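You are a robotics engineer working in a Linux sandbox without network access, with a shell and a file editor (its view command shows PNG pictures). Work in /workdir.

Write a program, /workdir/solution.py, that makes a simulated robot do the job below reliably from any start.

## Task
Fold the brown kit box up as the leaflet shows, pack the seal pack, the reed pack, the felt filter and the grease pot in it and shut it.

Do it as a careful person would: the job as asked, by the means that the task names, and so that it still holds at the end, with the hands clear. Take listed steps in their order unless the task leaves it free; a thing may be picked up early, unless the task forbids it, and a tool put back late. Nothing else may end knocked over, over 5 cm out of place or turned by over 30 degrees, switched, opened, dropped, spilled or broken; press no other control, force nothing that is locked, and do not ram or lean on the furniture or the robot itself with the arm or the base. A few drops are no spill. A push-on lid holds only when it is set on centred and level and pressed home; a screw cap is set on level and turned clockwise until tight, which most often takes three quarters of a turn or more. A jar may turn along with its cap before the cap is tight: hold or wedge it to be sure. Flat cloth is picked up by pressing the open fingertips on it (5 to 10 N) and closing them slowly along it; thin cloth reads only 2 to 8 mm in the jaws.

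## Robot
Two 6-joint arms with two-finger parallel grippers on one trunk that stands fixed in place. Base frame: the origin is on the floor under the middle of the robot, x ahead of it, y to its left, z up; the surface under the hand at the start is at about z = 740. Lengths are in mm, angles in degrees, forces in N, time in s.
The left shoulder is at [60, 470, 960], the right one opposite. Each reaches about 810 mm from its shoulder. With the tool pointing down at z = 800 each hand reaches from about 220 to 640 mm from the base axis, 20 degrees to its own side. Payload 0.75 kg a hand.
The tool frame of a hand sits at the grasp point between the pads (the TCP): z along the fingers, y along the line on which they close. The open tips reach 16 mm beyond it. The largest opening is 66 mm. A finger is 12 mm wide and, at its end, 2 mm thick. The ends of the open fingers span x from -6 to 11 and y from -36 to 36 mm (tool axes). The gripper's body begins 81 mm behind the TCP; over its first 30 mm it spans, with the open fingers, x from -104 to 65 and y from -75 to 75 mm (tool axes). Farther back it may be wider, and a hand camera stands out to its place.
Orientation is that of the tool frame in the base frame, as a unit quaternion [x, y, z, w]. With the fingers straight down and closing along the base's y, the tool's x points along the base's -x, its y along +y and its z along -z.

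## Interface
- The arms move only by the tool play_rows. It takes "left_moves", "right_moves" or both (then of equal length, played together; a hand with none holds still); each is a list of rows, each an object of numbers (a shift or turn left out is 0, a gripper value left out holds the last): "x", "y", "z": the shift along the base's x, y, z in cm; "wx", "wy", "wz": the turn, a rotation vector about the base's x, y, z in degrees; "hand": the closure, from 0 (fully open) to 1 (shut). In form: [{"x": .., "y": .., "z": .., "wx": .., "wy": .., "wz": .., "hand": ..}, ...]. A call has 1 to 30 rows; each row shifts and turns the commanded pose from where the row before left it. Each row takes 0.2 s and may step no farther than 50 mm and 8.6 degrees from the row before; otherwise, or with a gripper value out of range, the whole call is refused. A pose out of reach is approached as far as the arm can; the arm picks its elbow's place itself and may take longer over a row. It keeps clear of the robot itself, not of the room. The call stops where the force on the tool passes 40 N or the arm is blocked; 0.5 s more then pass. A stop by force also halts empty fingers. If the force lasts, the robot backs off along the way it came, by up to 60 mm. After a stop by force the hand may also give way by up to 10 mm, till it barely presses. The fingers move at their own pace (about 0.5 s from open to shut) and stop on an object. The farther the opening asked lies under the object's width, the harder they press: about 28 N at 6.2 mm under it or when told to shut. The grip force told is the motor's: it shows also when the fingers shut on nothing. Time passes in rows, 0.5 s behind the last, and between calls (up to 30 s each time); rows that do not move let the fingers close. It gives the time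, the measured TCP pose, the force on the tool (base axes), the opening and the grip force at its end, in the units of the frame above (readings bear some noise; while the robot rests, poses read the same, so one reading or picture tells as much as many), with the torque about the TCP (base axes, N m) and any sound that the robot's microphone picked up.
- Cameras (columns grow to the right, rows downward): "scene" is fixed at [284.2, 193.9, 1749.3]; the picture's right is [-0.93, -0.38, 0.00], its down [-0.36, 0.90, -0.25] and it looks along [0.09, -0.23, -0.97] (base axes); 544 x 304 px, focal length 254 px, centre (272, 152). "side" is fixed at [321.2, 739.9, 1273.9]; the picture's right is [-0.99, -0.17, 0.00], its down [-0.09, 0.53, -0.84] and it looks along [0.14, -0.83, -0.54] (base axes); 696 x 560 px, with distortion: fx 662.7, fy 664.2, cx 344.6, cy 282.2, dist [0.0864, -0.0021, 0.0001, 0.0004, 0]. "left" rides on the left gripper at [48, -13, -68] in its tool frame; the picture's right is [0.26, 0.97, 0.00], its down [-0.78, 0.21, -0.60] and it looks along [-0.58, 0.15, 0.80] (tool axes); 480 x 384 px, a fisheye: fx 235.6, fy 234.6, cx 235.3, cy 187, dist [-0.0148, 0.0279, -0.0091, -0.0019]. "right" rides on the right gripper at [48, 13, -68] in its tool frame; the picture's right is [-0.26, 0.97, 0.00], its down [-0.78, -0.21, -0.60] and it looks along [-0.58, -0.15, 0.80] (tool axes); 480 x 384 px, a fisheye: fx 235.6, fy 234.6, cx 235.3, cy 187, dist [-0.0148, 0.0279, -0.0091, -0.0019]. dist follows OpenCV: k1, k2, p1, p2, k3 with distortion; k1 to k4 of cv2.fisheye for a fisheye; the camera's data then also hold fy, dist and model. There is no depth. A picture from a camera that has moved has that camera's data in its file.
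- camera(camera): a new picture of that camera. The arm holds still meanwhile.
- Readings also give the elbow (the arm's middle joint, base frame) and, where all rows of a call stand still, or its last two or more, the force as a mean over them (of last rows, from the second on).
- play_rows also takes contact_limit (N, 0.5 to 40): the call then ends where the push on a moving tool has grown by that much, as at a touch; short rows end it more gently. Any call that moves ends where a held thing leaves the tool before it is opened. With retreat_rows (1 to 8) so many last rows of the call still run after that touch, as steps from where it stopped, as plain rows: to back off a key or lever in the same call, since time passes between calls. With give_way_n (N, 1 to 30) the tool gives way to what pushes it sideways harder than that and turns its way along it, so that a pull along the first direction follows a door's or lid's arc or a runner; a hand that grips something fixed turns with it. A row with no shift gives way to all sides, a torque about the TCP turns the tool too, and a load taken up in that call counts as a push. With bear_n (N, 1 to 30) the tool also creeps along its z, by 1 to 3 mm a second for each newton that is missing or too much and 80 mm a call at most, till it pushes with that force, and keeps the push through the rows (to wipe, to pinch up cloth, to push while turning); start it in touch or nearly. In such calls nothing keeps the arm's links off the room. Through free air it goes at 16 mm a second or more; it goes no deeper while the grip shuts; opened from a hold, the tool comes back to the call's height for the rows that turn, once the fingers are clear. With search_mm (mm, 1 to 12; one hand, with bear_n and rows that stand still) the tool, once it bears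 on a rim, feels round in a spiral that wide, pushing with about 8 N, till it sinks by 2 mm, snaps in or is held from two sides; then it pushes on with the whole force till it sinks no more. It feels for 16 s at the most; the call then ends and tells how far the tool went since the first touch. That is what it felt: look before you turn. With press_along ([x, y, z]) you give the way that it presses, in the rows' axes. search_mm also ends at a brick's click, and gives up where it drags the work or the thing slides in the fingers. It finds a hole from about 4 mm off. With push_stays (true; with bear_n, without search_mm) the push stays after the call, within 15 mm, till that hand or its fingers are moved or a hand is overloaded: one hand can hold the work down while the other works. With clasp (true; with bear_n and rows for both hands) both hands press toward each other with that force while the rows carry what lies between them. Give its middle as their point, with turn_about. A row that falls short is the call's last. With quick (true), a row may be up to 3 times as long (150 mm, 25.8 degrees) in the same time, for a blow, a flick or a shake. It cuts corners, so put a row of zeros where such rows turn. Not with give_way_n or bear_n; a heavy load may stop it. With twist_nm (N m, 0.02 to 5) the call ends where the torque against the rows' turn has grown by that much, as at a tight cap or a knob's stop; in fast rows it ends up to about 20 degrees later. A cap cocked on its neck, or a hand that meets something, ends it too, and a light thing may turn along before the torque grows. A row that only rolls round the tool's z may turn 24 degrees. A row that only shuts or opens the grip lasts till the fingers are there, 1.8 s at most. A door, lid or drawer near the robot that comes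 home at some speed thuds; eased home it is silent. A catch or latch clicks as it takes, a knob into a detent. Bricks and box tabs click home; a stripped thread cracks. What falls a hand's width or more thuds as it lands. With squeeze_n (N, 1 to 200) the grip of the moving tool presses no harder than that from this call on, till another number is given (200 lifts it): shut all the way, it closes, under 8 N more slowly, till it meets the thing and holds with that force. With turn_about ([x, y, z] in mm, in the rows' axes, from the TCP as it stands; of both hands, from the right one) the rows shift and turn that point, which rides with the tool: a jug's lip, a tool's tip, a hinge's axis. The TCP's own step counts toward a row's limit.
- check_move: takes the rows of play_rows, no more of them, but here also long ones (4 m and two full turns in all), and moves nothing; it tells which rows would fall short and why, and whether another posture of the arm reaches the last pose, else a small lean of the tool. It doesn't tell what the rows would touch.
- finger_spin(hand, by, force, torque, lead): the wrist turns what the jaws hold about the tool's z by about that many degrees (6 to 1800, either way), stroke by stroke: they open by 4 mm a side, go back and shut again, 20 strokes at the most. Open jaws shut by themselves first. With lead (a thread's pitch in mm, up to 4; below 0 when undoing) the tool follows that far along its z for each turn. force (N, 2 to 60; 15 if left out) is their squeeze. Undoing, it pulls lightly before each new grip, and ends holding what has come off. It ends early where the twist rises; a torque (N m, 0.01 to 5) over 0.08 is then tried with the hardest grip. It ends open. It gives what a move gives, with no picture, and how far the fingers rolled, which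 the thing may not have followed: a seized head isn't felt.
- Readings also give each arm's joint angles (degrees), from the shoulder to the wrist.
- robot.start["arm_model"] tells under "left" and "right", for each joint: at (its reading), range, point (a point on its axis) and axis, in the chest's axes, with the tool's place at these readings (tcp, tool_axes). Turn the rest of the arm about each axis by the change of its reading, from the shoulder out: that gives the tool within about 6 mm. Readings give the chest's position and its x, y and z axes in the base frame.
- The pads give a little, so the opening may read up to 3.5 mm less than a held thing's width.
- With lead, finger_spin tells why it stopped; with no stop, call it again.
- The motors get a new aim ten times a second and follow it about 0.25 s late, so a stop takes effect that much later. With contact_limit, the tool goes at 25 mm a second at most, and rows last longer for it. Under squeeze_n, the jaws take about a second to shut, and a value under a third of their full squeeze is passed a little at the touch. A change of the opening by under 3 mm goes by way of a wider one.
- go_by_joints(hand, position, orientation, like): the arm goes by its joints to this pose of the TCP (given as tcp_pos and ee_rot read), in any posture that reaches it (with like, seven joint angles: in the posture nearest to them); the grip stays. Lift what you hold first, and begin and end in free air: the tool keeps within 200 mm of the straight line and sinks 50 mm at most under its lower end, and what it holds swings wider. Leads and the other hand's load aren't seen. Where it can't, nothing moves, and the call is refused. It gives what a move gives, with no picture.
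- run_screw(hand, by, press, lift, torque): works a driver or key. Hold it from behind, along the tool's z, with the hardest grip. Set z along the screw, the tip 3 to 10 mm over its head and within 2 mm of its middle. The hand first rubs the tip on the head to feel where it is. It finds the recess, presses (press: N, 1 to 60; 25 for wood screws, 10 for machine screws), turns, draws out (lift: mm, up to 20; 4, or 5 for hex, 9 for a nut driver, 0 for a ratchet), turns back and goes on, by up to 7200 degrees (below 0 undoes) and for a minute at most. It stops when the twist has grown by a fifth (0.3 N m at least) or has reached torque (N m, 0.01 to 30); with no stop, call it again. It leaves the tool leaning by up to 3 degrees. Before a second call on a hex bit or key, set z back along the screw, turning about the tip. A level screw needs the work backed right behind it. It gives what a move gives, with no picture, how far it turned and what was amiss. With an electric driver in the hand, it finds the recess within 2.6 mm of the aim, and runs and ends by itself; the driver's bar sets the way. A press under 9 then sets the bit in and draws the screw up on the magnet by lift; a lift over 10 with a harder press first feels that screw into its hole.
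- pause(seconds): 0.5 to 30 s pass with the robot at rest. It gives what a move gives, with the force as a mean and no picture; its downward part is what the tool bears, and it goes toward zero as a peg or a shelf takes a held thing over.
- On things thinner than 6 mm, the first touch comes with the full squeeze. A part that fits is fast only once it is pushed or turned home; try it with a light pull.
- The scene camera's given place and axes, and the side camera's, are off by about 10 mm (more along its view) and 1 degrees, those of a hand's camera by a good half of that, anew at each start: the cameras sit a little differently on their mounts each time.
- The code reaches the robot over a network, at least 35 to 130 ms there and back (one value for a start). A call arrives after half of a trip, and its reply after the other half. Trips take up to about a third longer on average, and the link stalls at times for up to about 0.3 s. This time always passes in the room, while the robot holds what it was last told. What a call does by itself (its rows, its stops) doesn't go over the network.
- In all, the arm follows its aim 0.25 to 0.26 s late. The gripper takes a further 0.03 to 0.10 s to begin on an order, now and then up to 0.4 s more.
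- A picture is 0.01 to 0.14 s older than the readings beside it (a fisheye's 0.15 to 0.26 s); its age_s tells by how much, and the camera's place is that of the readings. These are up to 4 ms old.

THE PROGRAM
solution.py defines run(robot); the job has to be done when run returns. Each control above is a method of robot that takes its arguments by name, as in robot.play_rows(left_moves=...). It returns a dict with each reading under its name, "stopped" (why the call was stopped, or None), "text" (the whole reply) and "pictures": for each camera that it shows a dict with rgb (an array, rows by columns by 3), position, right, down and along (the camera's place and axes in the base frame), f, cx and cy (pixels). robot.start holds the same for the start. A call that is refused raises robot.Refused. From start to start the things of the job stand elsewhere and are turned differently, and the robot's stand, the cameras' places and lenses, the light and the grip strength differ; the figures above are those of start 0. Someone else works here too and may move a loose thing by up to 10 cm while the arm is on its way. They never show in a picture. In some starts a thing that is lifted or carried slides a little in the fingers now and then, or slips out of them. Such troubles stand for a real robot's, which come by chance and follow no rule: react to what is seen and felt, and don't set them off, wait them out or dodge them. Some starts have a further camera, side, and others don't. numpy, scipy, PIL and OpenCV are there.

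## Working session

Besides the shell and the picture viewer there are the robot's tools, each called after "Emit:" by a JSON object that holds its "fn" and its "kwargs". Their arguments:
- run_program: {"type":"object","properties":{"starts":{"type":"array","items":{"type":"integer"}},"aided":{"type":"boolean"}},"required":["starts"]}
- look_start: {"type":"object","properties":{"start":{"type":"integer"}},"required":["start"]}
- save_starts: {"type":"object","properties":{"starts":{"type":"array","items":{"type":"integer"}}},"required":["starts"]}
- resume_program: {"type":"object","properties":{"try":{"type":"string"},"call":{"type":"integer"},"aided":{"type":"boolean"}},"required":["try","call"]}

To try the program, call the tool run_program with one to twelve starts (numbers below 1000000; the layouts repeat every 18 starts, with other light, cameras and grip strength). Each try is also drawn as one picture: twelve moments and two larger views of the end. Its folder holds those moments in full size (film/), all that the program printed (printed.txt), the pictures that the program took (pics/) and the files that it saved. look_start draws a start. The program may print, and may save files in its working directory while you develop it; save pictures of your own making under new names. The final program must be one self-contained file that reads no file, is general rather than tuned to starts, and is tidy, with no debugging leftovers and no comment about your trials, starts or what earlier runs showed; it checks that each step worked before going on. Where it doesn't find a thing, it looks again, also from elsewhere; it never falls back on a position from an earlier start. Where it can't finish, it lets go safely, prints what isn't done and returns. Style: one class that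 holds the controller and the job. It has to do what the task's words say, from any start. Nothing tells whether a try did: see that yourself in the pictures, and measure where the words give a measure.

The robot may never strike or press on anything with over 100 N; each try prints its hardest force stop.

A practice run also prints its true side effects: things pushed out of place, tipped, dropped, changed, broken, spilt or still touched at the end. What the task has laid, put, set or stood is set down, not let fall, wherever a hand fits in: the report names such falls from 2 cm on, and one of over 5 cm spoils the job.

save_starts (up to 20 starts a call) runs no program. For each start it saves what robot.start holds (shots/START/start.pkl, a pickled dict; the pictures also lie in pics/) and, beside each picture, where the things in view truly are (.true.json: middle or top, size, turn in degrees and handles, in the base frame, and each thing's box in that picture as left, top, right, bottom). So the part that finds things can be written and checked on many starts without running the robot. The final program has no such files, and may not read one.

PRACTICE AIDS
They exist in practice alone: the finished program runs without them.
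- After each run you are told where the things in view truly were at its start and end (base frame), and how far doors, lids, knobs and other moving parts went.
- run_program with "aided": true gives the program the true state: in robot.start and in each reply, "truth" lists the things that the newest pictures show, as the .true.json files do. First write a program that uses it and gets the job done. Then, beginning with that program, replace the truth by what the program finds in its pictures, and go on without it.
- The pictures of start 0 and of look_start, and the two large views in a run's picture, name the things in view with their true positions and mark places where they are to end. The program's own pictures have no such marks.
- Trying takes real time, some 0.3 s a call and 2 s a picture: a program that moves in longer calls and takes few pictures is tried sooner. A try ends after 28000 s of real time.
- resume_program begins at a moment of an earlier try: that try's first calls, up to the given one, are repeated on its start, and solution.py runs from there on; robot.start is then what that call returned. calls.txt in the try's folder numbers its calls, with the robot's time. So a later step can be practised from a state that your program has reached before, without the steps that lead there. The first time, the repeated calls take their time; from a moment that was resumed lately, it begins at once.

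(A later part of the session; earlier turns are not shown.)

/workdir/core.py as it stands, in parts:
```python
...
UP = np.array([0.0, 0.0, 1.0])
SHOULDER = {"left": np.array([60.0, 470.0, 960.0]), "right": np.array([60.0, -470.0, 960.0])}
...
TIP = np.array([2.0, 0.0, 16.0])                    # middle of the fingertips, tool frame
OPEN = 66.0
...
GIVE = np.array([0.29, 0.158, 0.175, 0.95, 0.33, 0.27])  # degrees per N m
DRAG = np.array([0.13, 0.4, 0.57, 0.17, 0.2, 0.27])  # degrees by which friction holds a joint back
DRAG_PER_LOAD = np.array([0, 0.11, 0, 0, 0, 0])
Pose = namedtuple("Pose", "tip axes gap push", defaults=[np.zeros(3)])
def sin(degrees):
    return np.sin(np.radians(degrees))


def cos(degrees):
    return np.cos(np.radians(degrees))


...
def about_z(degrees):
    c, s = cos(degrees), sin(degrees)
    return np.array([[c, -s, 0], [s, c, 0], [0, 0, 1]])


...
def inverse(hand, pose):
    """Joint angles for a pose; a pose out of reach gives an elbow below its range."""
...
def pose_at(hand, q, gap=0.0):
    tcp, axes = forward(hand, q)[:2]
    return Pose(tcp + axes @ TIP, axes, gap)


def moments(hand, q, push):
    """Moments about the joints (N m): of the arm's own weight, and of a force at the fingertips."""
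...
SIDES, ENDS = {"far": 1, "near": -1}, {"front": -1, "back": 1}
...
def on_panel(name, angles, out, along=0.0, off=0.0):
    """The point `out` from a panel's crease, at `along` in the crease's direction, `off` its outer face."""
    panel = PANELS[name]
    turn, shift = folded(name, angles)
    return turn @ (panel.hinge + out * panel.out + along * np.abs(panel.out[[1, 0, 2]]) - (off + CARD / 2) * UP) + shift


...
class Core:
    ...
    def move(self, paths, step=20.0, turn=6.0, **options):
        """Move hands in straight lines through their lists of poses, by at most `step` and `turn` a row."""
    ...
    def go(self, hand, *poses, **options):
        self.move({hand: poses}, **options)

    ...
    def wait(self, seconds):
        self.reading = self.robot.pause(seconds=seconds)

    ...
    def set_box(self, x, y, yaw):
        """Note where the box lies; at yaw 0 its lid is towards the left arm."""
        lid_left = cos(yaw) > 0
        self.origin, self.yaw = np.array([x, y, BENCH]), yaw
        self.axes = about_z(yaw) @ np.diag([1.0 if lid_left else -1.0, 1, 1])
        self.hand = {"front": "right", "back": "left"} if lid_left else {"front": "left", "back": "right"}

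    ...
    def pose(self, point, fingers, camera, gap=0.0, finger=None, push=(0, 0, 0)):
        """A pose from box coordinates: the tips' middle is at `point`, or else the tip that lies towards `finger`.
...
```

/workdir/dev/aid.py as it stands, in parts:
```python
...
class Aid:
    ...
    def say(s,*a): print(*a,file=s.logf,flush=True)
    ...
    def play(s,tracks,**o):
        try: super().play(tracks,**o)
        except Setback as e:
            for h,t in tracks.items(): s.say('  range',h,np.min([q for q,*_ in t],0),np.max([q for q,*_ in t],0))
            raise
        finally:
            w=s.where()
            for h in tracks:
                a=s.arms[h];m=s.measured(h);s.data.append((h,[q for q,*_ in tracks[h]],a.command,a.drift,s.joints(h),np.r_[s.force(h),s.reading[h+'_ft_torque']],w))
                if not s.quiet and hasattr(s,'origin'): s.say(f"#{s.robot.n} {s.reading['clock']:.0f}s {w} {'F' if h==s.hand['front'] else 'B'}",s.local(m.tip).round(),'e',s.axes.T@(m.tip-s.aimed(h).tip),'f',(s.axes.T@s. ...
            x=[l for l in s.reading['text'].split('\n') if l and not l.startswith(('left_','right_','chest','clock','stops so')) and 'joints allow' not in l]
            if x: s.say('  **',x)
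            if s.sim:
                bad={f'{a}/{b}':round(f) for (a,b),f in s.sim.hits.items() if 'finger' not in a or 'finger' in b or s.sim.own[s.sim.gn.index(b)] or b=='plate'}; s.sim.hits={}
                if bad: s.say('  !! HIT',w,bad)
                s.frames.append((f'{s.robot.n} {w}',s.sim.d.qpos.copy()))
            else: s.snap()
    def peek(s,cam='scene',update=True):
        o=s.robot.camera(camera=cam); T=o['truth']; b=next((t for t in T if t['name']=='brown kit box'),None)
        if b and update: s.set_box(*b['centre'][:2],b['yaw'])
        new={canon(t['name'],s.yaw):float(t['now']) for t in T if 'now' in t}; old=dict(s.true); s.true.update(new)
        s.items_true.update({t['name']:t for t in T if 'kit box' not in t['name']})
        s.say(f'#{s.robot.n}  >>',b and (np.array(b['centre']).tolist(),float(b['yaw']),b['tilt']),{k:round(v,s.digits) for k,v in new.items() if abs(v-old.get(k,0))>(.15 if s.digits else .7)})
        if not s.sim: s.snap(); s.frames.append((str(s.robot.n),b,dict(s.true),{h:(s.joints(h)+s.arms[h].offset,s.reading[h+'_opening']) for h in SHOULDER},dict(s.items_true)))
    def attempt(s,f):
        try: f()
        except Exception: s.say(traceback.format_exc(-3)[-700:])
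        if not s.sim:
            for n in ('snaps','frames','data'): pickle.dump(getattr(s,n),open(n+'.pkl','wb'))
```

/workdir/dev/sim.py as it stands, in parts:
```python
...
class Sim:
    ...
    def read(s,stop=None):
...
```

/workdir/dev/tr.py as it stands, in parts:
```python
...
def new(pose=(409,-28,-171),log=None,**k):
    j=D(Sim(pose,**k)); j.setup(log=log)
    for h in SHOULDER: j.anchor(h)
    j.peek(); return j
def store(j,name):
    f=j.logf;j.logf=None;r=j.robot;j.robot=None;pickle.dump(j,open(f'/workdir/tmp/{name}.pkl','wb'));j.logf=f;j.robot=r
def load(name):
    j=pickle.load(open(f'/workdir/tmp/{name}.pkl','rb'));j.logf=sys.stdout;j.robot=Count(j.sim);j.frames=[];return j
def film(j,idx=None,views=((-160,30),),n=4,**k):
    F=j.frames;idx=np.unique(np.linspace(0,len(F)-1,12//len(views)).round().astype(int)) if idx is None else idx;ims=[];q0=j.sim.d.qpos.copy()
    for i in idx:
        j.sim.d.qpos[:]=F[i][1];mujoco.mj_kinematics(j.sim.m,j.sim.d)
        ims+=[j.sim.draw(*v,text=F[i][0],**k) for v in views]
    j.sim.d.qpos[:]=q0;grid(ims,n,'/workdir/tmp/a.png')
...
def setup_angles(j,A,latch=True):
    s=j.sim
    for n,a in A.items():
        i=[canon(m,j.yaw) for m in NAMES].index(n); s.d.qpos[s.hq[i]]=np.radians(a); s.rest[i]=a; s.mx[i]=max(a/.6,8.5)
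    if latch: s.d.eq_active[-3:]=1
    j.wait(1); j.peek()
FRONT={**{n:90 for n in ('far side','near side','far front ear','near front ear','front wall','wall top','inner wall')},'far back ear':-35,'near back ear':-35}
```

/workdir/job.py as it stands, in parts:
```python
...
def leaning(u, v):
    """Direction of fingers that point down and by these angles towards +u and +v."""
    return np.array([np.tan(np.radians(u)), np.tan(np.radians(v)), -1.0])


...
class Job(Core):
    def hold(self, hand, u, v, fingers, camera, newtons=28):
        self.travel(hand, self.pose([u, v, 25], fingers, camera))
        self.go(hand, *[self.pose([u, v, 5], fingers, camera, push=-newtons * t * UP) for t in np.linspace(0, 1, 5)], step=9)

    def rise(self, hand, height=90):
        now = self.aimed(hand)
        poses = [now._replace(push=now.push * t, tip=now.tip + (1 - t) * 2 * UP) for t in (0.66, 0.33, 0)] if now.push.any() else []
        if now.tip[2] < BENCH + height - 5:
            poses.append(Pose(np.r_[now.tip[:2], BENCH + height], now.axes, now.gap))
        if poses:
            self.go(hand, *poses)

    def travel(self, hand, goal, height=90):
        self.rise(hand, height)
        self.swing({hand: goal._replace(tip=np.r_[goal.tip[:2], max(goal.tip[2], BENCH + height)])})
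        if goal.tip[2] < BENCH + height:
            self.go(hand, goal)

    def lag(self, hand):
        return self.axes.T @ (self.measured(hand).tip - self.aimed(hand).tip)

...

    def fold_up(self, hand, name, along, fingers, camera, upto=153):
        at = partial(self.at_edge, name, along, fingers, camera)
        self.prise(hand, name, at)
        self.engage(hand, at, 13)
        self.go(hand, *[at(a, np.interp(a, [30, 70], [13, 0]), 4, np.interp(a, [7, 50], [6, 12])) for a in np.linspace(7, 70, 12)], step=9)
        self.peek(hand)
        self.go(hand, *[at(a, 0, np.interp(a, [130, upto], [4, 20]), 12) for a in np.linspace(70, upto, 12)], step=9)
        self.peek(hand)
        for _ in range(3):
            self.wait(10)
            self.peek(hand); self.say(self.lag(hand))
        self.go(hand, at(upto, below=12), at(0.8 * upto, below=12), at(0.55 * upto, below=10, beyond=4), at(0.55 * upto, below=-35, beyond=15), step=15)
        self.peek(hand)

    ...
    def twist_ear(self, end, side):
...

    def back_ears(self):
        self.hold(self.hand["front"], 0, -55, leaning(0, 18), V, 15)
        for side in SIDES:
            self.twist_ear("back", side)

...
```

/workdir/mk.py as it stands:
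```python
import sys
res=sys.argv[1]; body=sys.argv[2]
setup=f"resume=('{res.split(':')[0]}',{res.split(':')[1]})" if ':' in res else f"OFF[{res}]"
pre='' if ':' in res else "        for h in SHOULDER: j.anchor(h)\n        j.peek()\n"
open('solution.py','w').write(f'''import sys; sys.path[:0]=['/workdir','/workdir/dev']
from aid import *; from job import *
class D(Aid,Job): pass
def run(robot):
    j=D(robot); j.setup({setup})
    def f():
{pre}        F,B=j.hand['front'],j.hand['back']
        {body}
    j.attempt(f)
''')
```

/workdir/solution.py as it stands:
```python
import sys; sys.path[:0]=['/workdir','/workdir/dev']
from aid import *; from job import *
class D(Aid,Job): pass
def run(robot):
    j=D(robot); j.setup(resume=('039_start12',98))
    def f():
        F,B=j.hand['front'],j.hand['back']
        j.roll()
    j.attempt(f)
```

```bash
cd /workdir; python3 - <<'E'
s=open('job.py').read()
s=s[:s.index("    def back_ears(self):")]
s=s.replace('''    def fold_up(self, hand, name, along, fingers, camera, upto=153):''','''    def fold_up(self, hand, name, along, fingers, camera, upto=153, press=20, dwell=20):''')
s=s.replace("np.interp(a, [130, upto], [4, 20])","np.interp(a, [upto - 23, upto], [4, press])")
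s=s.replace('''        for _ in range(3):
            self.wait(10)
            self.peek(hand); self.say(self.lag(hand))
''','''        self.wait(dwell)
''')
s+='''    def drag(self, x, y):
        F, B = self.hand["front"], self.hand["back"]
        self.travel(B, self.pose([0, 150, 120], leaning(8, -30), -V))
        def at(gap, up=0):
            return self.pose([0, -78, 25 + up], leaning(0, 0), -U, gap)
        self.travel(F, at(40))
        self.go(F, at(0), at(0), at(0))
        self.set_box(x, y if F == "left" else -y, 180 if F == "left" else 0)
        self.go(F, at(0), step=8, turn=2)
        self.go(F, at(40), at(40), at(40), at(40, 65))
        self.peek(F)

    def steady(self):
        """The front hand rests the backs of its fingers on the front wall."""
        def at(up, newtons):
            return self.pose([0, -58, 56 + up], leaning(0, 56), -U, push=-newtons * UP)
        F = self.hand["front"]
        self.travel(F, at(20, 0))
        self.go(F, *[at(0, newtons) for newtons in np.linspace(0, 18, 4)], step=9)
        self.peek(F)

    def back_ears(self):
        self.steady()
        for side in SIDES:
            self.twist_ear("back", side)

    def wings(self, upto=150, flap=125):
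        F, B = self.hand["front"], self.hand["back"]
        self.travel(B, self.pose([60, 300, 100], leaning(0, -30), -V))
        self.hold(F, 0, 175, leaning(8, 30), V)
        for side, s in SIDES.items():
            self.fold_up(B, f"{side} wing", 235, about_z(6 * s) @ leaning(-7 * s, -30), about_z(6 * s) @ -V, upto, 7, 15)
        self.travel(B, self.pose([0, 330, 100], leaning(0, -30), -V))
        self.hold(F, 0, 205, leaning(8, 38), V)
        self.fold_up(B, "flap", 0, leaning(0, -20), -U, flap, 7, 1)

    def lift_lid(self):
        F, B = self.hand["front"], self.hand["back"]
        self.steady()
        def at(a, gap, up=0):
            point = on_panel("flap", {"back wall": a, "flap": 70}, 18 + up, 0, -1.5)
            return self.pose(point, leaning(0, np.interp(a, [0, 45], [-20, 5])), -U, gap)
        self.travel(B, at(0, 50, 50))
        self.go(B, at(0, 50), at(0, 0), at(0, 0), at(0, 0), *[at(a, 0) for a in np.linspace(0, 45, 12)])
        self.peek(B)
        self.wait(8)
        self.go(B, at(35, 0), at(27, 0), at(27, 50), at(27, 50), at(27, 50, 50))
        self.peek(B)

    def behind_lid(self, wall, lid=0, reach=153, under=0, off=0, push=1.5, lean=50, gap=0):
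        angles = {"back wall": wall, "lid": lid}
        point = on_panel("lid", angles, reach)
        slope = max(wall + lid, 90 - (lean - 22))
        return self.pose(point + (off + 2) * V - under * (UP * sin(slope) + V * cos(slope)), leaning(0, -lean), -U, gap, -V,
                         on_panel("lid", angles, reach, 0, -push) - point)

    def raise_lid(self):
        B = self.hand["back"]
        self.travel(B, self.behind_lid(15, under=15, off=30), 170)
        self.go(B, *[self.behind_lid(a, under=np.interp(a, [30, 75], [20, 45])) for a in np.linspace(15, 92, 20)], step=18)
        self.peek(B)
        self.wait(15)
        self.go(B, *[self.behind_lid(a, under=35, push=0) for a in np.linspace(90, 40, 8)], self.behind_lid(40, under=35, off=30, push=0), step=30)
        self.peek(B)

    def close(self):
        F, B = self.hand["front"], self.hand["back"]
        self.go(B, *[self.behind_lid(a, under=np.interp(a, [60, 90], [30, 90])) for a in np.linspace(40, 90, 14)], step=18)
        self.peek(B)
        def at(lid, push=5):
            return self.behind_lid(91, lid, np.interp(lid, [0, 20, 90], [63, 52, 60]), off=-2, push=push,
                                   lean=np.interp(lid, [40, 70, 90], [50, 30, 12]), gap=np.interp(lid, [0, 30], [0, OPEN]))
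        for lo, hi in ((0, 30), (30, 40), (40, 55)):
            self.go(B, *[at(lid) for lid in np.arange(lo, hi + 1, 2.5)])
            self.peek(B)
        def tuck(lid, flap, off=0, push=0):
            angles = {"back wall": 90, "lid": lid, "flap": flap}
            return self.pose(on_panel("flap", angles, 26, 0, off), leaning(0, 56), -U, push=push * V)
        self.rise(F, 70)
        self.go(F, self.pose([0, -130, 75], leaning(0, 56), -U))
        self.go(B, at(60), at(64), at(67))
        self.peek(F)
        self.go(F, tuck(67, 90, 35), tuck(67, 90, 10), tuck(67, 105, 0, 6), step=6)
        self.peek(F)
        lids = np.linspace(67, 77, 6)
        self.move({F: [tuck(lid, 105, 0, 6) for lid in lids], B: [at(lid) for lid in lids]})
        self.peek(F)
        self.go(F, self.pose([0, -110, 80], leaning(0, 56), -U))
        self.go(B, *[at(lid, 5 + (lid - 77) / 2) for lid in np.linspace(77, 92, 8)])
        self.peek(F)
        self.wait(15)
        self.rise(B)
        self.peek(F)
'''
open('job.py','w').write(s)
E
cat > /tmp/t.py <<'E'
import sys; sys.path[:0]=['/workdir/dev']
from tr import *
j=new((430,110,180)); j.quiet=1; setup_angles(j,FRONT)
def f():
    j.back_ears(); store(j,'ears'); j.wings(); store(j,'wings')
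j.attempt(f); film(j,views=((-160,30),),at=(430,-20,800),scale=.7)
E
time python3 /tmp/t.py
```

```text
#3  >> ([430.0, 110.0, 741.5], -180.0, 0) {}
#5  >> ([430.0, 110.0, 741.5], -180.0, 0) {'near side': 90, 'near front ear': 90, 'near back ear': -35, 'far side': 90, 'far front ear': 90, 'far back ear': -35, 'front wall': 90, 'wall top': 90, 'inner wall': 90}
#10  >> ([430.0, 110.0, 741.4], 180.0, 0) {}
#16  >> ([428.9, 110.1, 741.4], 179.3, 0) {'far back ear': 140}
#19  >> ([428.9, 110.3, 741.4], 179.3, 0) {'far back ear': 83}
#25  >> ([428.7, 111.6, 741.4], 179.1, 0) {'near back ear': 139}
#28  >> ([428.5, 112.0, 741.4], 179.0, 0) {'near back ear': 82}
#40  >> ([428.5, 112.1, 741.5], 178.8, 0) {'far wing': 24}
#42  >> ([428.5, 112.1, 741.5], 178.8, 0) {'far wing': 9}
#46  >> ([428.5, 112.1, 741.5], 178.7, 0) {'far wing': 66}
#48  >> ([428.5, 112.1, 741.5], 178.7, 0) {'far wing': 142}
#51  >> ([428.5, 112.1, 741.5], 178.7, 0) {'far wing': 84}
#57  >> ([428.8, 112.2, 741.5], 178.9, 0) {'near wing': 27}
#59  >> ([428.8, 112.2, 741.5], 178.9, 0) {'near wing': 11}
#63  >> ([429.0, 112.3, 741.5], 179.0, 0) {'near wing': 68}
#65  >> ([429.0, 112.3, 741.5], 179.1, 0) {'near wing': 150}
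#68  >> ([429.0, 112.3, 741.5], 179.1, 0) {'near wing': 89}
#79  >> ([429.0, 113.0, 741.5], 179.1, 0) {'flap': 30}
#81  >> ([429.0, 113.0, 741.5], 179.1, 0) {'flap': 12}
#85  >> ([429.0, 113.2, 741.5], 179.2, 0) {'flap': 64}
#87  >> ([429.0, 113.5, 741.5], 179.2, 0) {'flap': 121}
#90  >> ([429.0, 113.5, 741.5], 179.2, 0) {'flap': 64}
real	0m10.374s
user	0m10.300s
sys	0m0.108s
```

```bash
cd /workdir; cat > /tmp/t2.py <<'E'
import sys; sys.path[:0]=['/workdir/dev']
from tr import *
j=load('wings'); j.quiet=1
def f():
    j.lift_lid(); j.raise_lid(); store(j,'raised'); j.close()
j.attempt(f); film(j,views=((-175,15),),at=(430,20,860),scale=.7)
E
time python3 /tmp/t2.py; python3 mk.py 044_start12:118 "j.drag(428,110); j.back_ears(); j.wings()"
```

```text
#6  >> ([429.0, 113.6, 741.4], 179.2, 0) {}
#10  >> ([429.5, 114.1, 742.3], 179.4, 1) {'back wall': 22, 'lid': 29, 'flap': 46}
#13  >> ([429.6, 114.5, 741.4], 179.5, 0) {'back wall': 10, 'lid': 14, 'flap': 64}
#18  >> ([429.5, 115.4, 741.7], 179.4, 0) {'near back ear': 87, 'far back ear': 87, 'back wall': 46, 'lid': 62}
#21  >> ([429.5, 115.6, 741.4], 179.4, 0) {'near back ear': 84, 'far back ear': 84, 'back wall': 25, 'lid': 36}
#23  >> ([429.8, 116.1, 741.4], 179.6, 0) {'near back ear': 90, 'far back ear': 89, 'back wall': 45, 'lid': 68, 'near wing': 90}
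  range right [42.6 41.2 78.  62.2 37.1 -6.5] [43.  46.3 78.8 67.2 39.3 -0.3]
  ** ["the force on the tool passed its limit {'left': array([-6.6,  8.8, 23.8]), 'right': array([-13.9, -31. ,  21.4])}"]
Traceback (most recent call last):
  File "/workdir/core.py", line 271, in move
    self.play(tracks, **options)
    ~~~~~~~~~^^^^^^^^^^^^^^^^^^^
  File "/workdir/dev/aid.py", line 32, in play
    try: super().play(tracks,**o)
         ~~~~~~~~~~~~^^^^^^^^^^^^
  File "/workdir/core.py", line 256, in play
    raise Setback(f"a move was stopped: {stopped}")
core.Setback: a move was stopped: the force on the tool passed its limit {'left': array([-6.6,  8.8, 23.8]), 'right': array([-13.9, -31. ,  21.4])}

real	0m2.825s
user	0m2.934s
sys	0m0.080s
```

View /workdir/tmp/a.png

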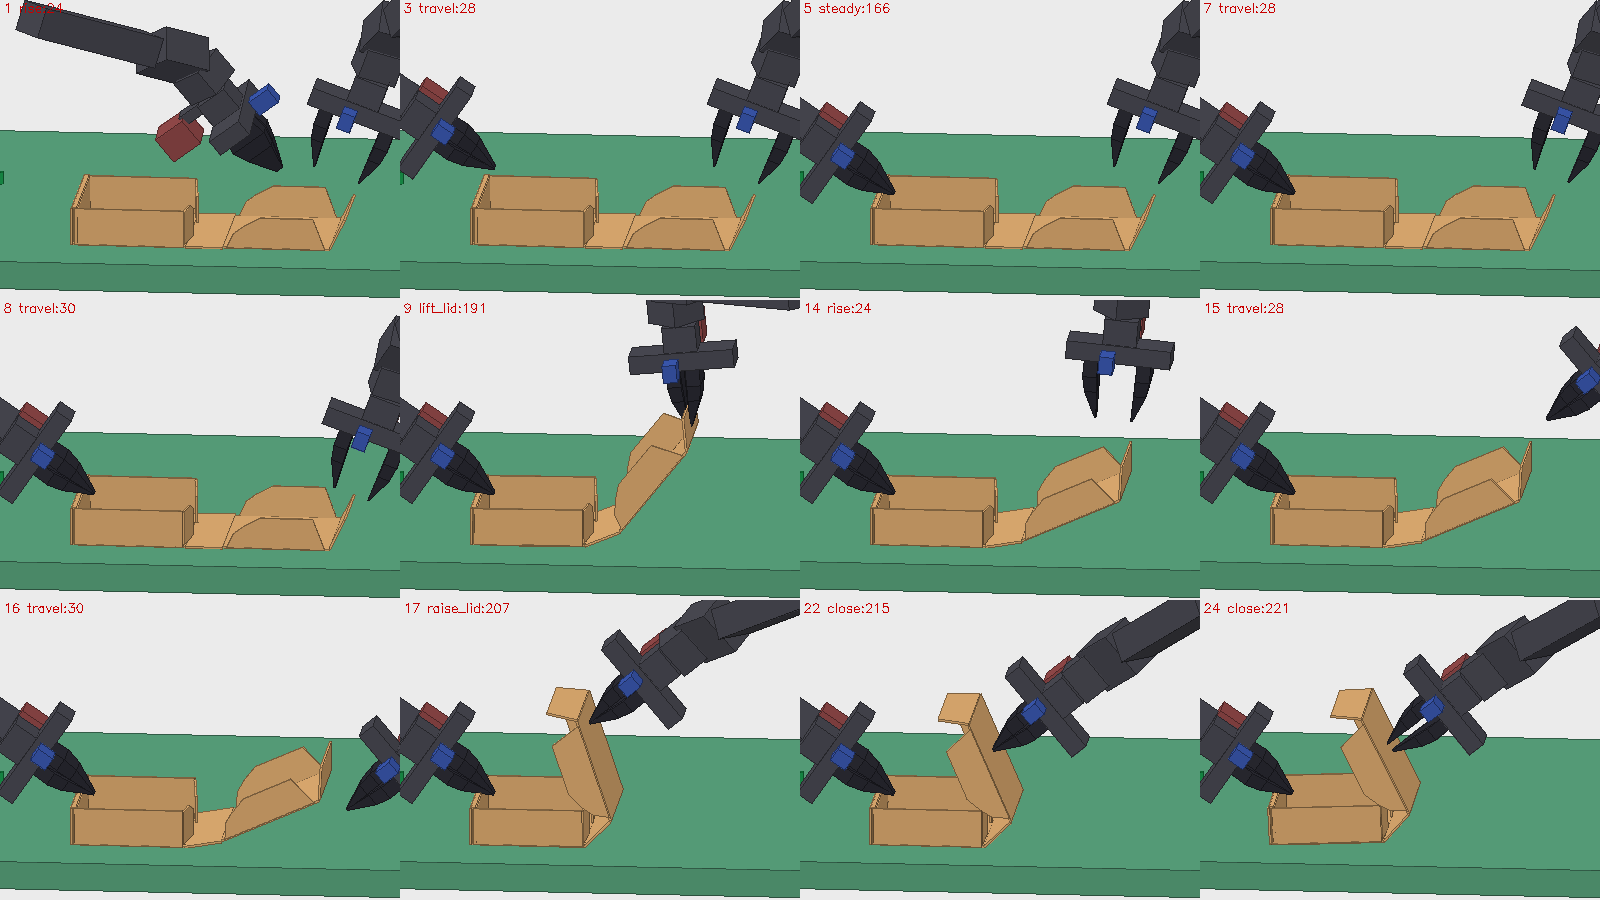

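Emit:
{"fn": "run_program", "kwargs": {"starts": []}}

```text
refused: 1 to 12 whole numbers below 1000000
```

Emit:
{"fn": "resume_program", "kwargs": {"try": "044_start12", "call": 118, "aided": true}}

```text
start 12: the program ran to its end; ended at 455 s after 57 calls; force stops 1, the hardest at 40 N; side effects: kit box lid is still touched; picture: runs/045_start12/film.png
truly, at the start (base frame, mm): brown kit box middle [409.0, -28.0, 741.0], turned -171.0 degrees; seal pack middle [495.0, 354.0, 750.0], turned -125.0 degrees; brown kit box inside top [409.0, -30.0, 743.0], turned -171.0 degrees; reed pack middle [653.0, 356.0, 749.0], turned -38.0 degrees; felt filter middle [459.0, -431.0, 750.0], turned 19.0 degrees; grease pot middle [387.0, -447.0, 750.0], turned -8.0 degrees; brown kit box inner wall middle [383.0, 137.0, 741.0], turned to -0.0 degrees (shut 90.0, open 0.0); brown kit box wall top middle [388.0, 108.0, 741.0], turned to -0.0 degrees (shut 90.0, open 0.0); brown kit box front wall middle [392.0, 79.0, 741.0], turned to -0.0 degrees (shut 90.0, open 0.0); brown kit box right front ear middle [276.0, 59.0, 741.0], turned to -0.0 degrees (shut 90.0, open 0.0); brown kit box right back ear middle [309.0, -153.0, 741.0], turned to 0.0 degrees (shut 90.0, open 0.0); brown kit box right side middle [292.0, -47.0, 741.0], turned to 0.0 degrees (shut 90.0, open 0.0); brown kit box left front ear middle [509.0, 96.0, 741.0], turned to -0.0 degrees (shut 90.0, open 0.0); brown kit box right lid wing middle [337.0, -257.0, 741.0], turned to 0.0 degrees (shut 90.0, open 0.0); brown kit box back wall middle [426.0, -135.0, 741.0], turned to -0.0 degrees (shut 90.0, open 0.0); brown kit box lid middle [442.0, -237.0, 741.0], turned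 to 0.0 degrees (shut 90.0, open 0.0)
truly, at the end (base frame, mm): brown kit box middle [430.0, 105.0, 742.0], turned 170.0 degrees; seal pack middle [495.0, 354.0, 750.0], turned -125.0 degrees; brown kit box inside top [430.0, 104.0, 743.0], turned 170.0 degrees; reed pack middle [653.0, 356.0, 749.0], turned -38.0 degrees; felt filter middle [459.0, -431.0, 750.0], turned 19.0 degrees; grease pot middle [387.0, -447.0, 750.0], turned -8.0 degrees; brown kit box right lid wing middle [288.0, -88.0, 742.0], turned to 0.2 degrees (shut 90.0, open 0.0); brown kit box lid middle [395.0, -103.0, 741.0], turned to 0.1 degrees (shut 90.0, open 0.0); brown kit box back wall middle [412.0, -1.0, 742.0], turned to -0.1 degrees (shut 90.0, open 0.0); brown kit box right back ear middle [355.0, 36.0, 769.0], turned to 84.1 degrees (shut 90.0, open 0.0); brown kit box left back ear middle [478.0, 16.0, 767.0], turned to 86.8 degrees (shut 90.0, open 0.0); brown kit box left lid wing middle [500.0, -124.0, 745.0], turned to 11.0 degrees (shut 90.0, open 0.0); brown kit box lid flap middle [378.0, -200.0, 742.0], turned to 0.2 degrees (shut 90.0, open 0.0); brown kit box right side middle [340.0, 121.0, 768.0], turned to 88.9 degrees (shut 90.0, open 0.0); brown kit box left side middle [520.0, 90.0, 768.0], turned to 91.3 degrees (shut 90.0, open 0.0); brown kit box inner wall middle [443.0, 179.0, 769.0], turned to 96.0 degrees (shut 90.0, open 0.0)
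truly, parts that move: brown kit box inner wall turns from 90 (shut) to 0 (open) degrees: -0 at the start, -0 to 109.8 on the way, 96 at the end; brown kit box wall top turns from 90 (shut) to 0 (open) degrees: -0 at the start, -0 to 96.4 on the way, 83.2 at the end; brown kit box front wall turns from 90 (shut) to 0 (open) degrees: -0 at the start, -0 to 90.1 on the way, 89.5 at the end; brown kit box right front ear turns from 90 (shut) to 0 (open) degrees: -0 at the start, -0 to 89.7 on the way, 89.6 at the end; brown kit box right back ear turns from 90 (shut) to 0 (open) degrees: 0 at the start, -31.7 to 141.2 on the way, 84.1 at the end; brown kit box right side turns from 90 (shut) to 0 (open) degrees: 0 at the start, 0 to 90.1 on the way, 88.9 at the end; brown kit box left front ear turns from 90 (shut) to 0 (open) degrees: -0 at the start, -0 to 89.7 on the way, 89.6 at the end; brown kit box right lid wing turns from 90 (shut) to 0 (open) degrees: 0 at the start, 0 to 0.2 on the way, 0.2 at the end
```

```bash
cd /workdir; ./L | cut -c1-170
```

```text
#119 292s rise:24 B [-0. 51. 86.] e [-1.4 -1.3 -4.4] f [-1.  0. -7.] g0
#120 294s travel:28 B [ -0. 150. 117.] e [-0.4 -0.2 -2.6] f [ 9. -6. -4.] g0
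#121 295s travel:28 F [ -0. -80.  91.] e [-0.2 -2.4  0.6] f [ 8.  8. -2.] g40
#122 297s travel:30 F [ -2. -83.  20.] e [-1.7 -4.7 -5.5] f [2. 2. 3.] g40
#123 298s drag:154 F [ -2. -83.  18.] e [-2.4 -4.9 -6.8] f [2. 2. 9.] g8
#124 301s drag:156 F [ -4. -81.  20.] e [-4.  -3.4 -5.2] f [ 9.  9. -5.] g8
#125 303s drag:157 F [ -1. -80.  85.] e [-0.6 -2.3 -4.6] f [-1. -2. -6.] g40
#126  >> ([428.0, 113.0, 742.0], -180.0, 0) {}
#128 310s travel:28 F [ -3. -62.  85.] e [-3.3 -4.  -5.4] f [ 9.  3. -6.] g0
#129 311s travel:30 F [ -5. -62.  70.] e [-4.6 -4.3 -6. ] f [-5. -2.  4.] g0
#130 313s steady:166 F [ -1. -62.  51.] e [-1.3 -4.1 -5.4] f [-5. -2. 13.] g0
#131  >> ([428.0, 113.0, 742.0], -180.0, 0) {}
#133 322s travel:28 B [102. 124.  86.] e [ 0.5  3.1 -4.5] f [-17.  15.  -1.] g60
#134 324s travel:30 B [100. 124.  21.] e [-1.4  2.3 -6.8] f [-1. -0.  4.] g60
#136 332s twist_ear:96 B [59. 41. 23.] e [-6.6 -2.2 -6.1] f [ 2. -6.  3.] g13
#137  >> ([424.0, 111.0, 742.0], 178.0, 0) {'far back ear': 144, 'far side': 92}
#139 352s twist_ear:99 B [48. 90. 88.] e [-1.2  4.  -6.1] f [-2.  2. -6.] g30
#140  >> ([424.0, 111.0, 742.0], 177.0, 0) {'far back ear': 87}
#142 359s travel:28 B [-102.  124.   86.] e [-0.1  3.  -4.4] f [ 4. -7. -4.] g60
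#143 361s travel:30 B [-103.  124.   23.] e [-1.3  3.  -4.6] f [ 2. -3.  3.] g60
#145 369s twist_ear:96 B [-65.  47.  21.] e [ 0.   3.4 -8.4] f [-4. 13.  0.] g5
#146  >> ([424.0, 111.0, 742.0], 177.0, 0) {'near back ear': 141, 'near side': 89}
#148 388s twist_ear:99 B [-49.  88.  89.] e [-0.1  2.  -5.2] f [-1.  1. -4.] g30
#149  >> ([422.0, 113.0, 741.0], 176.0, 0) {'near back ear': 84}
#150 393s travel:28 B [ 60. 300.  95.] e [ 0.3  0.4 -5.4] f [10. -5. -5.] g0
#151 395s rise:24 F [ -1. -61.  86.] e [-3.3 -2.2 -4. ] f [ 8.  3. -6.] g0
#153 404s travel:28 F [ -3. 172.  85.] e [-2.8 -3.3 -5.4] f [ -9. -10.   1.] g0
#154 406s travel:30 F [ -4. 172.  19.] e [-4.1 -3.1 -6.4] f [1. 1. 4.] g0
#155 408s hold:16 F [ -4. 173.   1.] e [-3.9 -1.7 -3.9] f [-6. -9. 24.] g0
#156 411s travel:28 B [110. 233.  85.] e [ 0.2  1.1 -5. ] f [-12.   7.   1.] g66
#157 412s travel:30 B [109. 233.  26.] e [ 0.   1.4 -4. ] f [ 4. -2.  4.] g66
#158 414s engage:43 B [111. 232.   8.] e [1.3 0.  3. ] f [-11.   9.  12.] g65
#159 415s engage:44 B [ 98. 233.   7.] e [-1.5  1.1  2.2] f [15. -1.  6.] g66
#160 420s prise:50 B [ 93. 238.  17.] e [-1.7  6.1 -9.9] f [29. -6. -5.] g66
#161  >> ([424.0, 110.0, 741.0], 174.0, 0) {'far wing': 11}
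#162 421s prise:53 B [108. 233.  23.] e [-1.   1.6 -4.4] f [-12.   6.   3.] g66
#163  >> ([426.0, 109.0, 742.0], 173.0, 0) {'far wing': 0}
#164 423s engage:43 B [111. 232.   7.] e [2.1 0.6 2.3] f [-8.  5. 14.] g65
#165 424s engage:44 B [103. 233.   8.] e [3.6 1.9 2.7] f [11.  1.  6.] g66
#166 428s fold_up:63 B [ 68. 230.  32.] e [-2.9 -2.  -4.2] f [10. -6. -5.] g66
#167  >> ([430.0, 105.0, 742.0], 170.0, 0) {'far wing': 11}
#168 431s fold_up:65 B [ 18. 234.  15.] e [-8.5  2.5 -9.7] f [ 1. -1.  4.] g66
#169  >> ([430.0, 105.0, 742.0], 170.0, 0) {}
#171 449s fold_up:68 B [ 77. 232.  82.] e [ 0.4  0.1 -4.2] f [-1.  0. -6.] g66
#172  >> ([430.0, 105.0, 742.0], 170.0, 0) {}
#173 452s travel:28 B [-108.  235.   85.] e [ 1.5  3.1 -5. ] f [ 5. -7. -5.] g66
#174 453s travel:30 B [-110.  233.   24.] e [-0.7  1.  -6.3] f [ 1. -0.  1.] g66
  range right [ 52.4  23.5 127.6  92.2   9.1  43.8] [ 52.4  26.9 127.9 109.1   9.5  61. ]
#175 455s engage:43 B [-110.  231.   10.] e [0. 0. 0.] f [-1. -1.  2.] g65
  ** ['stopped in row 5 (right hand): the force on the tool passed its limit at 40 N (the readings are from after the stop); the commanded pose is now the measured one']
Traceback (most recent call last):
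  File "/workdir/core.py", line 271, in move
    self.play(tracks, **options)
    ~~~~~~~~~^^^^^^^^^^^^^^^^^^^
  File "/workdir/dev/aid.py", line 32, in play
    try: super().play(tracks,**o)
         ~~~~~~~~~~~~^^^^^^^^^^^^
  File "/workdir/core.py", line 256, in play
    raise Setback(f"a move was stopped: {stopped}")
core.Setback: a move was stopped: stopped in row 5 (right hand): the force on the tool passed its limit at 40 N (the readings are from after the stop); the commanded pose
```

```bash
cd /workdir; python3 - <<'E'
s=open('job.py').read()
a=s.index("    def wings(self"); b=s.index("        def at(lid, push=5)")
s=s[:a]+'''    def wings(self, upto=150, flap=125):
        F, B = self.hand["front"], self.hand["back"]
        for side, s in SIDES.items():
            self.travel(B, self.pose([100 * s, 300, 90], leaning(0, -18), -V, OPEN))
            self.hold(F, -45 * s, 203, leaning(8, 36), V)
            self.fold_up(B, f"{side} wing", 212, leaning(-7 * s, -18 - 8 * s), -V, upto, 7, 15)
        self.travel(B, self.pose([0, 330, 90], leaning(0, -20), -V, OPEN))
        self.hold(F, 0, 203, leaning(8, 38), V)
        self.fold_up(B, "flap", 0, leaning(0, -20), -U, flap, 7, 1)

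    def lift_lid(self):
        F, B = self.hand["front"], self.hand["back"]
        self.steady()
        def at(a, gap, up=0, pull=0):
            point = on_panel("flap", {"back wall": a, "flap": 70 - 0.3 * a}, 18 + up, 0, -1.5)
            return self.pose(point, leaning(0, 0.7 * a - 20), -U, gap, push=pull * (V * cos(a) + UP * sin(a)))
        self.travel(B, at(0, 50, 50))
        self.go(B, at(0, 50), at(0, 0), at(0, 0), at(0, 0), *[at(a, 0, pull=1) for a in np.linspace(0, 42, 12)])
        self.peek(B)
        self.wait(8)
        self.go(B, at(35, 0), at(27, 0), at(27, 50), at(27, 50), at(27, 50, 50))
        self.peek(B)

    def behind_lid(self, wall, lid=0, reach=153, under=0, off=0, push=1.5, lean=50, gap=0):
        angles = {"back wall": wall, "lid": lid}
        point = on_panel("lid", angles, reach)
        slope = max(wall + lid, 90 - (lean - 22))
        return self.pose(point + (off + 2) * V - under * (UP * sin(slope) + V * cos(slope)), leaning(0, -lean), -U, gap, -V,
                         on_panel("lid", angles, reach, 0, -push) - point)

    def raise_lid(self):
        B = self.hand["back"]
        self.travel(B, self.behind_lid(12, under=15, off=30), 170)
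        self.go(B, *[self.behind_lid(a, under=np.interp(a, [30, 75], [20, 45])) for a in np.linspace(12, 70, 15)], step=18)
        self.peek(B)
        self.go(B, *[self.behind_lid(a, reach=r, push=n) for a, r, n in ((72, 70, 2), (72, 30, 3), (72, -8, 4))], step=9)
        self.peek(B)
        self.go(B, self.behind_lid(90, reach=-8, push=9), step=3)
        self.peek(B)
        self.wait(15)
        self.go(B, self.behind_lid(40, reach=-8, push=0), self.behind_lid(40, reach=-8, off=120, push=0), step=15)
        self.peek(B)

    def close(self):
        F, B = self.hand["front"], self.hand["back"]
        self.go(B, self.behind_lid(40, reach=-8, push=0), self.behind_lid(90, reach=-8, push=7), self.behind_lid(90, reach=63, push=3), step=12)
        self.peek(B)
'''+s[b:]
open('job.py','w').write(s)
s=open('dev/aid.py').read()
s=s.replace("""            x=[l for l in""","""                if min(q[4] for q,*_ in tracks[h])<17: s.say('  !! J5',w,h,round(min(q[4] for q,*_ in tracks[h])))
            x=[l for l in""").replace("traceback.format_exc(-3)[-700:]","' '.join(f'{f.name}:{f.lineno}' for f in traceback.extract_tb(sys.exc_info()[2])[1:])+' '+repr(sys.exc_info()[1])")
open('dev/aid.py','w').write(s)
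E
cat > /tmp/t.py <<'E'
import sys; sys.path[:0]=['/workdir/dev']
from tr import *
j=load('ears'); j.quiet=1
def f():
    j.wings(); store(j,'wings')
j.attempt(f); film(j,views=((-160,30),),at=(430,-20,800),scale=.7)
E
python3 /tmp/t.py; python3 /tmp/t2.py
```

```text
  range left [ -55.4   52.4   70.6  -35.    25.6 -115.6] [ -55.4   54.    70.9  -33.5   26.7 -114. ]
  ** ["the force on the tool passed its limit {'left': array([-1.3, -1.2, 47.2]), 'right': array([0., 0., 0.])}"]
  !! HIT hold:16 {'left bigcam/right back ear': 37}
f:5 wings:178 hold:16 go:274 move:271 play:32 play:256 Setback("a move was stopped: the force on the tool passed its limit {'left': array([-1.3, -1.2, 47.2]), 'right': array([0., 0., 0.])}")
#6  >> ([429.0, 113.6, 741.4], 179.2, 0) {}
#10  >> ([429.5, 113.7, 744.5], 179.4, 2) {'back wall': 23, 'lid': 19, 'flap': 58}
#13  >> ([429.7, 114.0, 743.3], 179.5, 1) {'back wall': 10, 'lid': 8, 'flap': 64}
#18  >> ([429.5, 115.1, 741.9], 179.4, 0) {'near side': 90, 'near back ear': 84, 'far back ear': 84, 'back wall': 31, 'lid': 53}
  range right [ 37.3  31.7  83.3  63.6  36.4 -17.3] [41.  47.5 89.9 74.9 42.5 -5.6]
  ** ["the force on the tool passed its limit {'left': array([-1.1,  1.3, 13.9]), 'right': array([-17.7, -32.8,  28.8])}"]
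f:5 raise_lid:209 go:274 move:271 play:32 play:256 Setback("a move was stopped: the force on the tool passed its limit {'left': array([-1.1,  1.3, 13.9]), 'right': array([-17.7, -32.8,  28.8])}")
```

```bash
cd /workdir; cat > /tmp/e.py <<'E'
import sys,pickle,glob; sys.path[:0]=['/workdir','/workdir/dev']
from core import *
np.set_printoptions(precision=2,suppress=True,linewidth=200)
for r in ('024_start0','044_start12'):
    D=pickle.load(open(f'runs/{r}/data.pkl','rb')); print(r,len(D))
    for h,tr,cmd,dr,q,f,w in D:
        if w.split(':')[0] in('travel','rise'):
            print(h[0],w,(q-tr[-1]),dr[:3],pose_at(h,q).tip-pose_at(h,tr[-1]).tip)
E
python3 /tmp/e.py; grep -n "left the tool" runs/044_start12/calls.txt | head -3 | cut -c1-300; sed -n 1,6p runs/044_start12/calls.txt | cut -c1-200
```

```text
024_start0 4
r travel:20 [-0.14  0.03  0.27  0.37 -0.25 -0.54] [ 1.  1. -1.] [ 0.27 -0.93 -1.59]
r travel:21 [ 0.06  0.79 -0.25 -0.04  0.05  0.06] [1. 1. 1.] [-1.46 -0.65 -7.42]
l travel:20 [-22.08 -62.03  67.82  34.29   0.1   72.64] [0. 0. 0.] [-224.65   83.82  184.86]
044_start12 10
l rise:24 [ 0.37 -0.31  1.21 -0.56 -0.55  0.25] [ 1. -1. -1.] [-2.16  3.94 -3.36]
1 0.8 s go_by_joints
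2 1.6 s go_by_joints
3 1.7 s camera
4 6.7 s play_rows
5 8.1 s play_rows
6 10.1 s play_rows
```

```bash
cd /workdir; cat > /tmp/e.py <<'E'
import sys,pickle,glob; sys.path[:0]=['/workdir','/workdir/dev']
from core import *
np.set_printoptions(precision=2,suppress=True,linewidth=200)
X=[];seen=set()
for r in sorted(glob.glob('runs/*/data.pkl')):
    D=pickle.load(open(r,'rb'))
    for h,tr,cmd,dr,q,f,w in D:
        if w.split(':')[0] in('travel','rise') and abs(q-tr[-1]).max()<5 and tuple(q) not in seen:
            seen.add(tuple(q))
            qc=inverse(h,Pose(cmd[0]+cmd[1]@TIP,cmd[1],0)); g=moments(h,q,np.zeros(3))[0]
            X.append((r[5:8],h,q-qc,g,dr,f))
for r in sorted({x[0] for x in X}):
  for h in SHOULDER:
    E=np.array([x[2]-GIVE*x[3]+x[4]*(DRAG+DRAG_PER_LOAD*abs(x[3])) for x in X if x[0]==r and x[1]==h])
    if len(E)>2: print(r,h,len(E),E.mean(0),E.std(0))
E
python3 /tmp/e.py; sed -n 1,25p dev/fitfric.py
```

```text
025 left 4 [ 0.    0.42 -0.28 -0.01  0.01 -0.09] [0.16 0.25 0.3  0.2  0.24 0.34]
025 right 6 [ 0.13  0.27 -0.12  0.22 -0.17 -0.13] [0.15 0.2  0.26 0.33 0.14 0.24]
026 left 10 [-0.1   0.37 -0.07 -0.04 -0.02 -0.02] [0.18 0.26 0.59 0.07 0.3  0.18]
027 left 10 [-0.06  0.32 -0.13  0.11 -0.03 -0.15] [0.15 0.22 0.42 0.2  0.33 0.24]
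027 right 9 [ 0.13  0.3  -0.15  0.07 -0.   -0.05] [0.11 0.13 0.34 0.31 0.21 0.4 ]
028 right 3 [-0.03  0.41 -0.23  0.08  0.28 -0.05] [0.09 0.11 0.42 0.07 0.17 0.25]
029 left 3 [-0.09  0.25  0.13  0.01 -0.31 -0.01] [0.05 0.08 0.12 0.1  0.2  0.1 ]
030 left 5 [-0.03  0.21  0.2  -0.22 -0.45  0.25] [0.11 0.12 0.15 0.14 0.25 0.17]
030 right 3 [-0.03  0.35 -0.26  0.05  0.12 -0.02] [0.05 0.1  0.27 0.14 0.14 0.29]
032 right 3 [-0.06  0.35 -0.19 -0.05  0.15  0.02] [0.05 0.1  0.3  0.41 0.31 0.28]
033 left 3 [-0.01  0.33 -0.24 -0.1  -0.03  0.09] [0.09 0.14 0.36 0.19 0.21 0.28]
035 left 3 [-0.21  0.14  0.23  0.17 -0.33 -0.31] [0.14 0.35 0.6  0.07 0.38 0.14]
035 right 3 [-0.03  0.35 -0.23 -0.08  0.12  0.05] [0.09 0.15 0.33 0.46 0.43 0.48]
039 left 13 [-0.09  0.52 -0.34  0.05 -0.07 -0.11] [0.07 0.21 0.42 0.2  0.24 0.35]
039 right 12 [ 0.01  0.44 -0.18  0.18  0.08 -0.17] [0.12 0.15 0.28 0.37 0.27 0.5 ]
041 left 3 [ 0.02  0.57 -0.11 -0.06 -0.37 -0.01] [0.05 0.05 0.16 0.13 0.25 0.22]
042 right 3 [-0.    0.4  -0.29  0.15  0.12 -0.2 ] [0.04 0.1  0.38 0.53 0.15 0.58]
045 left 7 [ 0.28  0.01  1.19 -0.46 -0.56  0.39] [0.18 0.5  0.92 0.7  1.14 0.45]
045 right 10 [-0.08  0.23  0.52  0.07 -0.41 -0.32] [0.21 0.49 1.02 0.49 0.76 0.54]
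import sys; sys.path[:0]=['/workdir','/workdir/dev']
from kin import *; from plot import *
import pickle
from scipy.optimize import least_squares
np.set_printoptions(precision=3,suppress=True,linewidth=170)
ser=[[] for j in range(6)];ser2=[[] for j in range(6)];ser3=[]
for s in (0,12):
    D=pickle.load(open(f'/workdir/runs/004_start{s}/log.pkl','rb'));L=D['log']
    L=[e for e in L if e['tag'] in('big','small','wait','up','park')]
    for h in SH:
        M=[L[0]]+[b for a,b in zip(L,L[1:]) if np.abs(b['cmd'][h]-a['cmd'][h]).max()>1e-6]
        Q=np.array([qread(h,e['r']) for e in M]);C=[fk(h,e['cmd'][h]) for e in M];G=np.array([levers(h,q) for q in Q])
        dd=np.array([fk(h,q)[0]-e['r'][h+'_tcp_pos'] for q,e in zip(Q,M)]); print('fk-read',dd.mean(0),dd.std(0), D['start'][h+'_ee_rot'])
        def pred(x):
            Ro=Rot.from_rotvec(x[3:6],degrees=True).as_matrix()
            c=np.array([ik(h,p+x[:3]+R@x[30:33],R@Ro) for p,R in C])
            mid=c+x[6:12]*G+x[24:30];band=np.abs(x[12:18])+np.abs(x[18:24]*G)
            return np.clip(Q[:-1],(mid-band)[1:],(mid+band)[1:]),c
        res=lambda x:np.r_[(pred(x)[0]-Q[1:]).ravel(),x*1e-3]
        x=least_squares(res,np.r_[np.zeros(12),np.ones(12)*.1,np.zeros(12)],loss='soft_l1',f_scale=.2).x
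        print(s,h,x.reshape(6,6),(pred(x)[0]-Q[1:]).std(0))
        P,c=pred(x)
        print(np.std([fk(h,a)[0]-fk(h,b)[0] for a,b in zip(P,Q[1:])],0))
        for j in range(3): ser[j].append((Q[1:,2],(Q[1:]-P)[:,j]));ser2[j].append((np.arange(len(P)),(Q[1:]-P)[:,j]))
grid([panel(ser[j],f'res j{j} vs q2') for j in range(3)]+[panel(ser2[j],f'res j{j} vs t',line=True) for j in range(3)]+ser3,3,'/workdir/tmp/a.png')
```

```bash
cd /workdir; cat >> /tmp/e.py <<'E'
X=[x for x in X if '024'<x[0]<'043']
for j in range(6):
    y=np.array([x[2][j] for x in X]);g=np.array([x[3][j] for x in X]);d=np.array([x[4][j] for x in X])
    for A in (np.c_[g,-d],np.c_[g,-d,np.ones(len(g))]):
        c=np.linalg.lstsq(A,y,rcond=None)[0];print(j,c.round(3),(y-A@c).std().round(2),g.mean().round(2),g.std().round(2),end=' | ')
    print()
E
python3 /tmp/e.py | tail -6; grep -h -B1 "left the tool" runs/0[34]*/log.txt | cut -c1-150 | head -20
```

```text
0 [0.   0.09] 0.13 0.0 0.0 | 0 [ 0.    0.07 -0.04] 0.13 0.0 0.0 | 
1 [0.2  1.24] 0.23 7.86 0.92 | 1 [0.15 1.23 0.35] 0.22 7.86 0.92 | 
2 [0.13 0.46] 0.4 3.21 0.3 | 2 [-0.03  0.49  0.53] 0.39 3.21 0.3 | 
3 [0.36 0.17] 0.26 -0.04 0.14 | 3 [0.45 0.17 0.04] 0.26 -0.04 0.14 | 
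4 [0.14 0.23] 0.32 0.14 0.06 | 4 [ 2.02  0.26 -0.31] 0.3 0.14 0.06 | 
5 [-0.2   0.19] 0.33 -0.0 0.01 | 5 [-0.31  0.18 -0.09] 0.33 -0.0 0.01 | 
#93 244s front:125 F [  3. -81.  17.] e [0. 0. 0.] f [8. 7. 4.] g17
  ** ['stopped in row 5 (left hand): the held thing left the tool; the commanded pose is now the measured one']
--
    raise Setback(f"a move was stopped: {self.reading['stopped']}")
core.Setback: a move was stopped: stopped in row 5 (left hand): the held thing left the tool; the commanded pose is now the measured one
--
#93 246s front:129 F [  4. -67.  27.] e [0. 0. 0.] f [5. 5. 2.] g35
  ** ['stopped in row 7 (left hand): the held thing left the tool; the commanded pose is now the measured one']
--
    raise Setback(f"a move was stopped: {self.reading['stopped']}")
core.Setback: a move was stopped: stopped in row 7 (left hand): the held thing left the tool; the commanded pose is now the measured one
```

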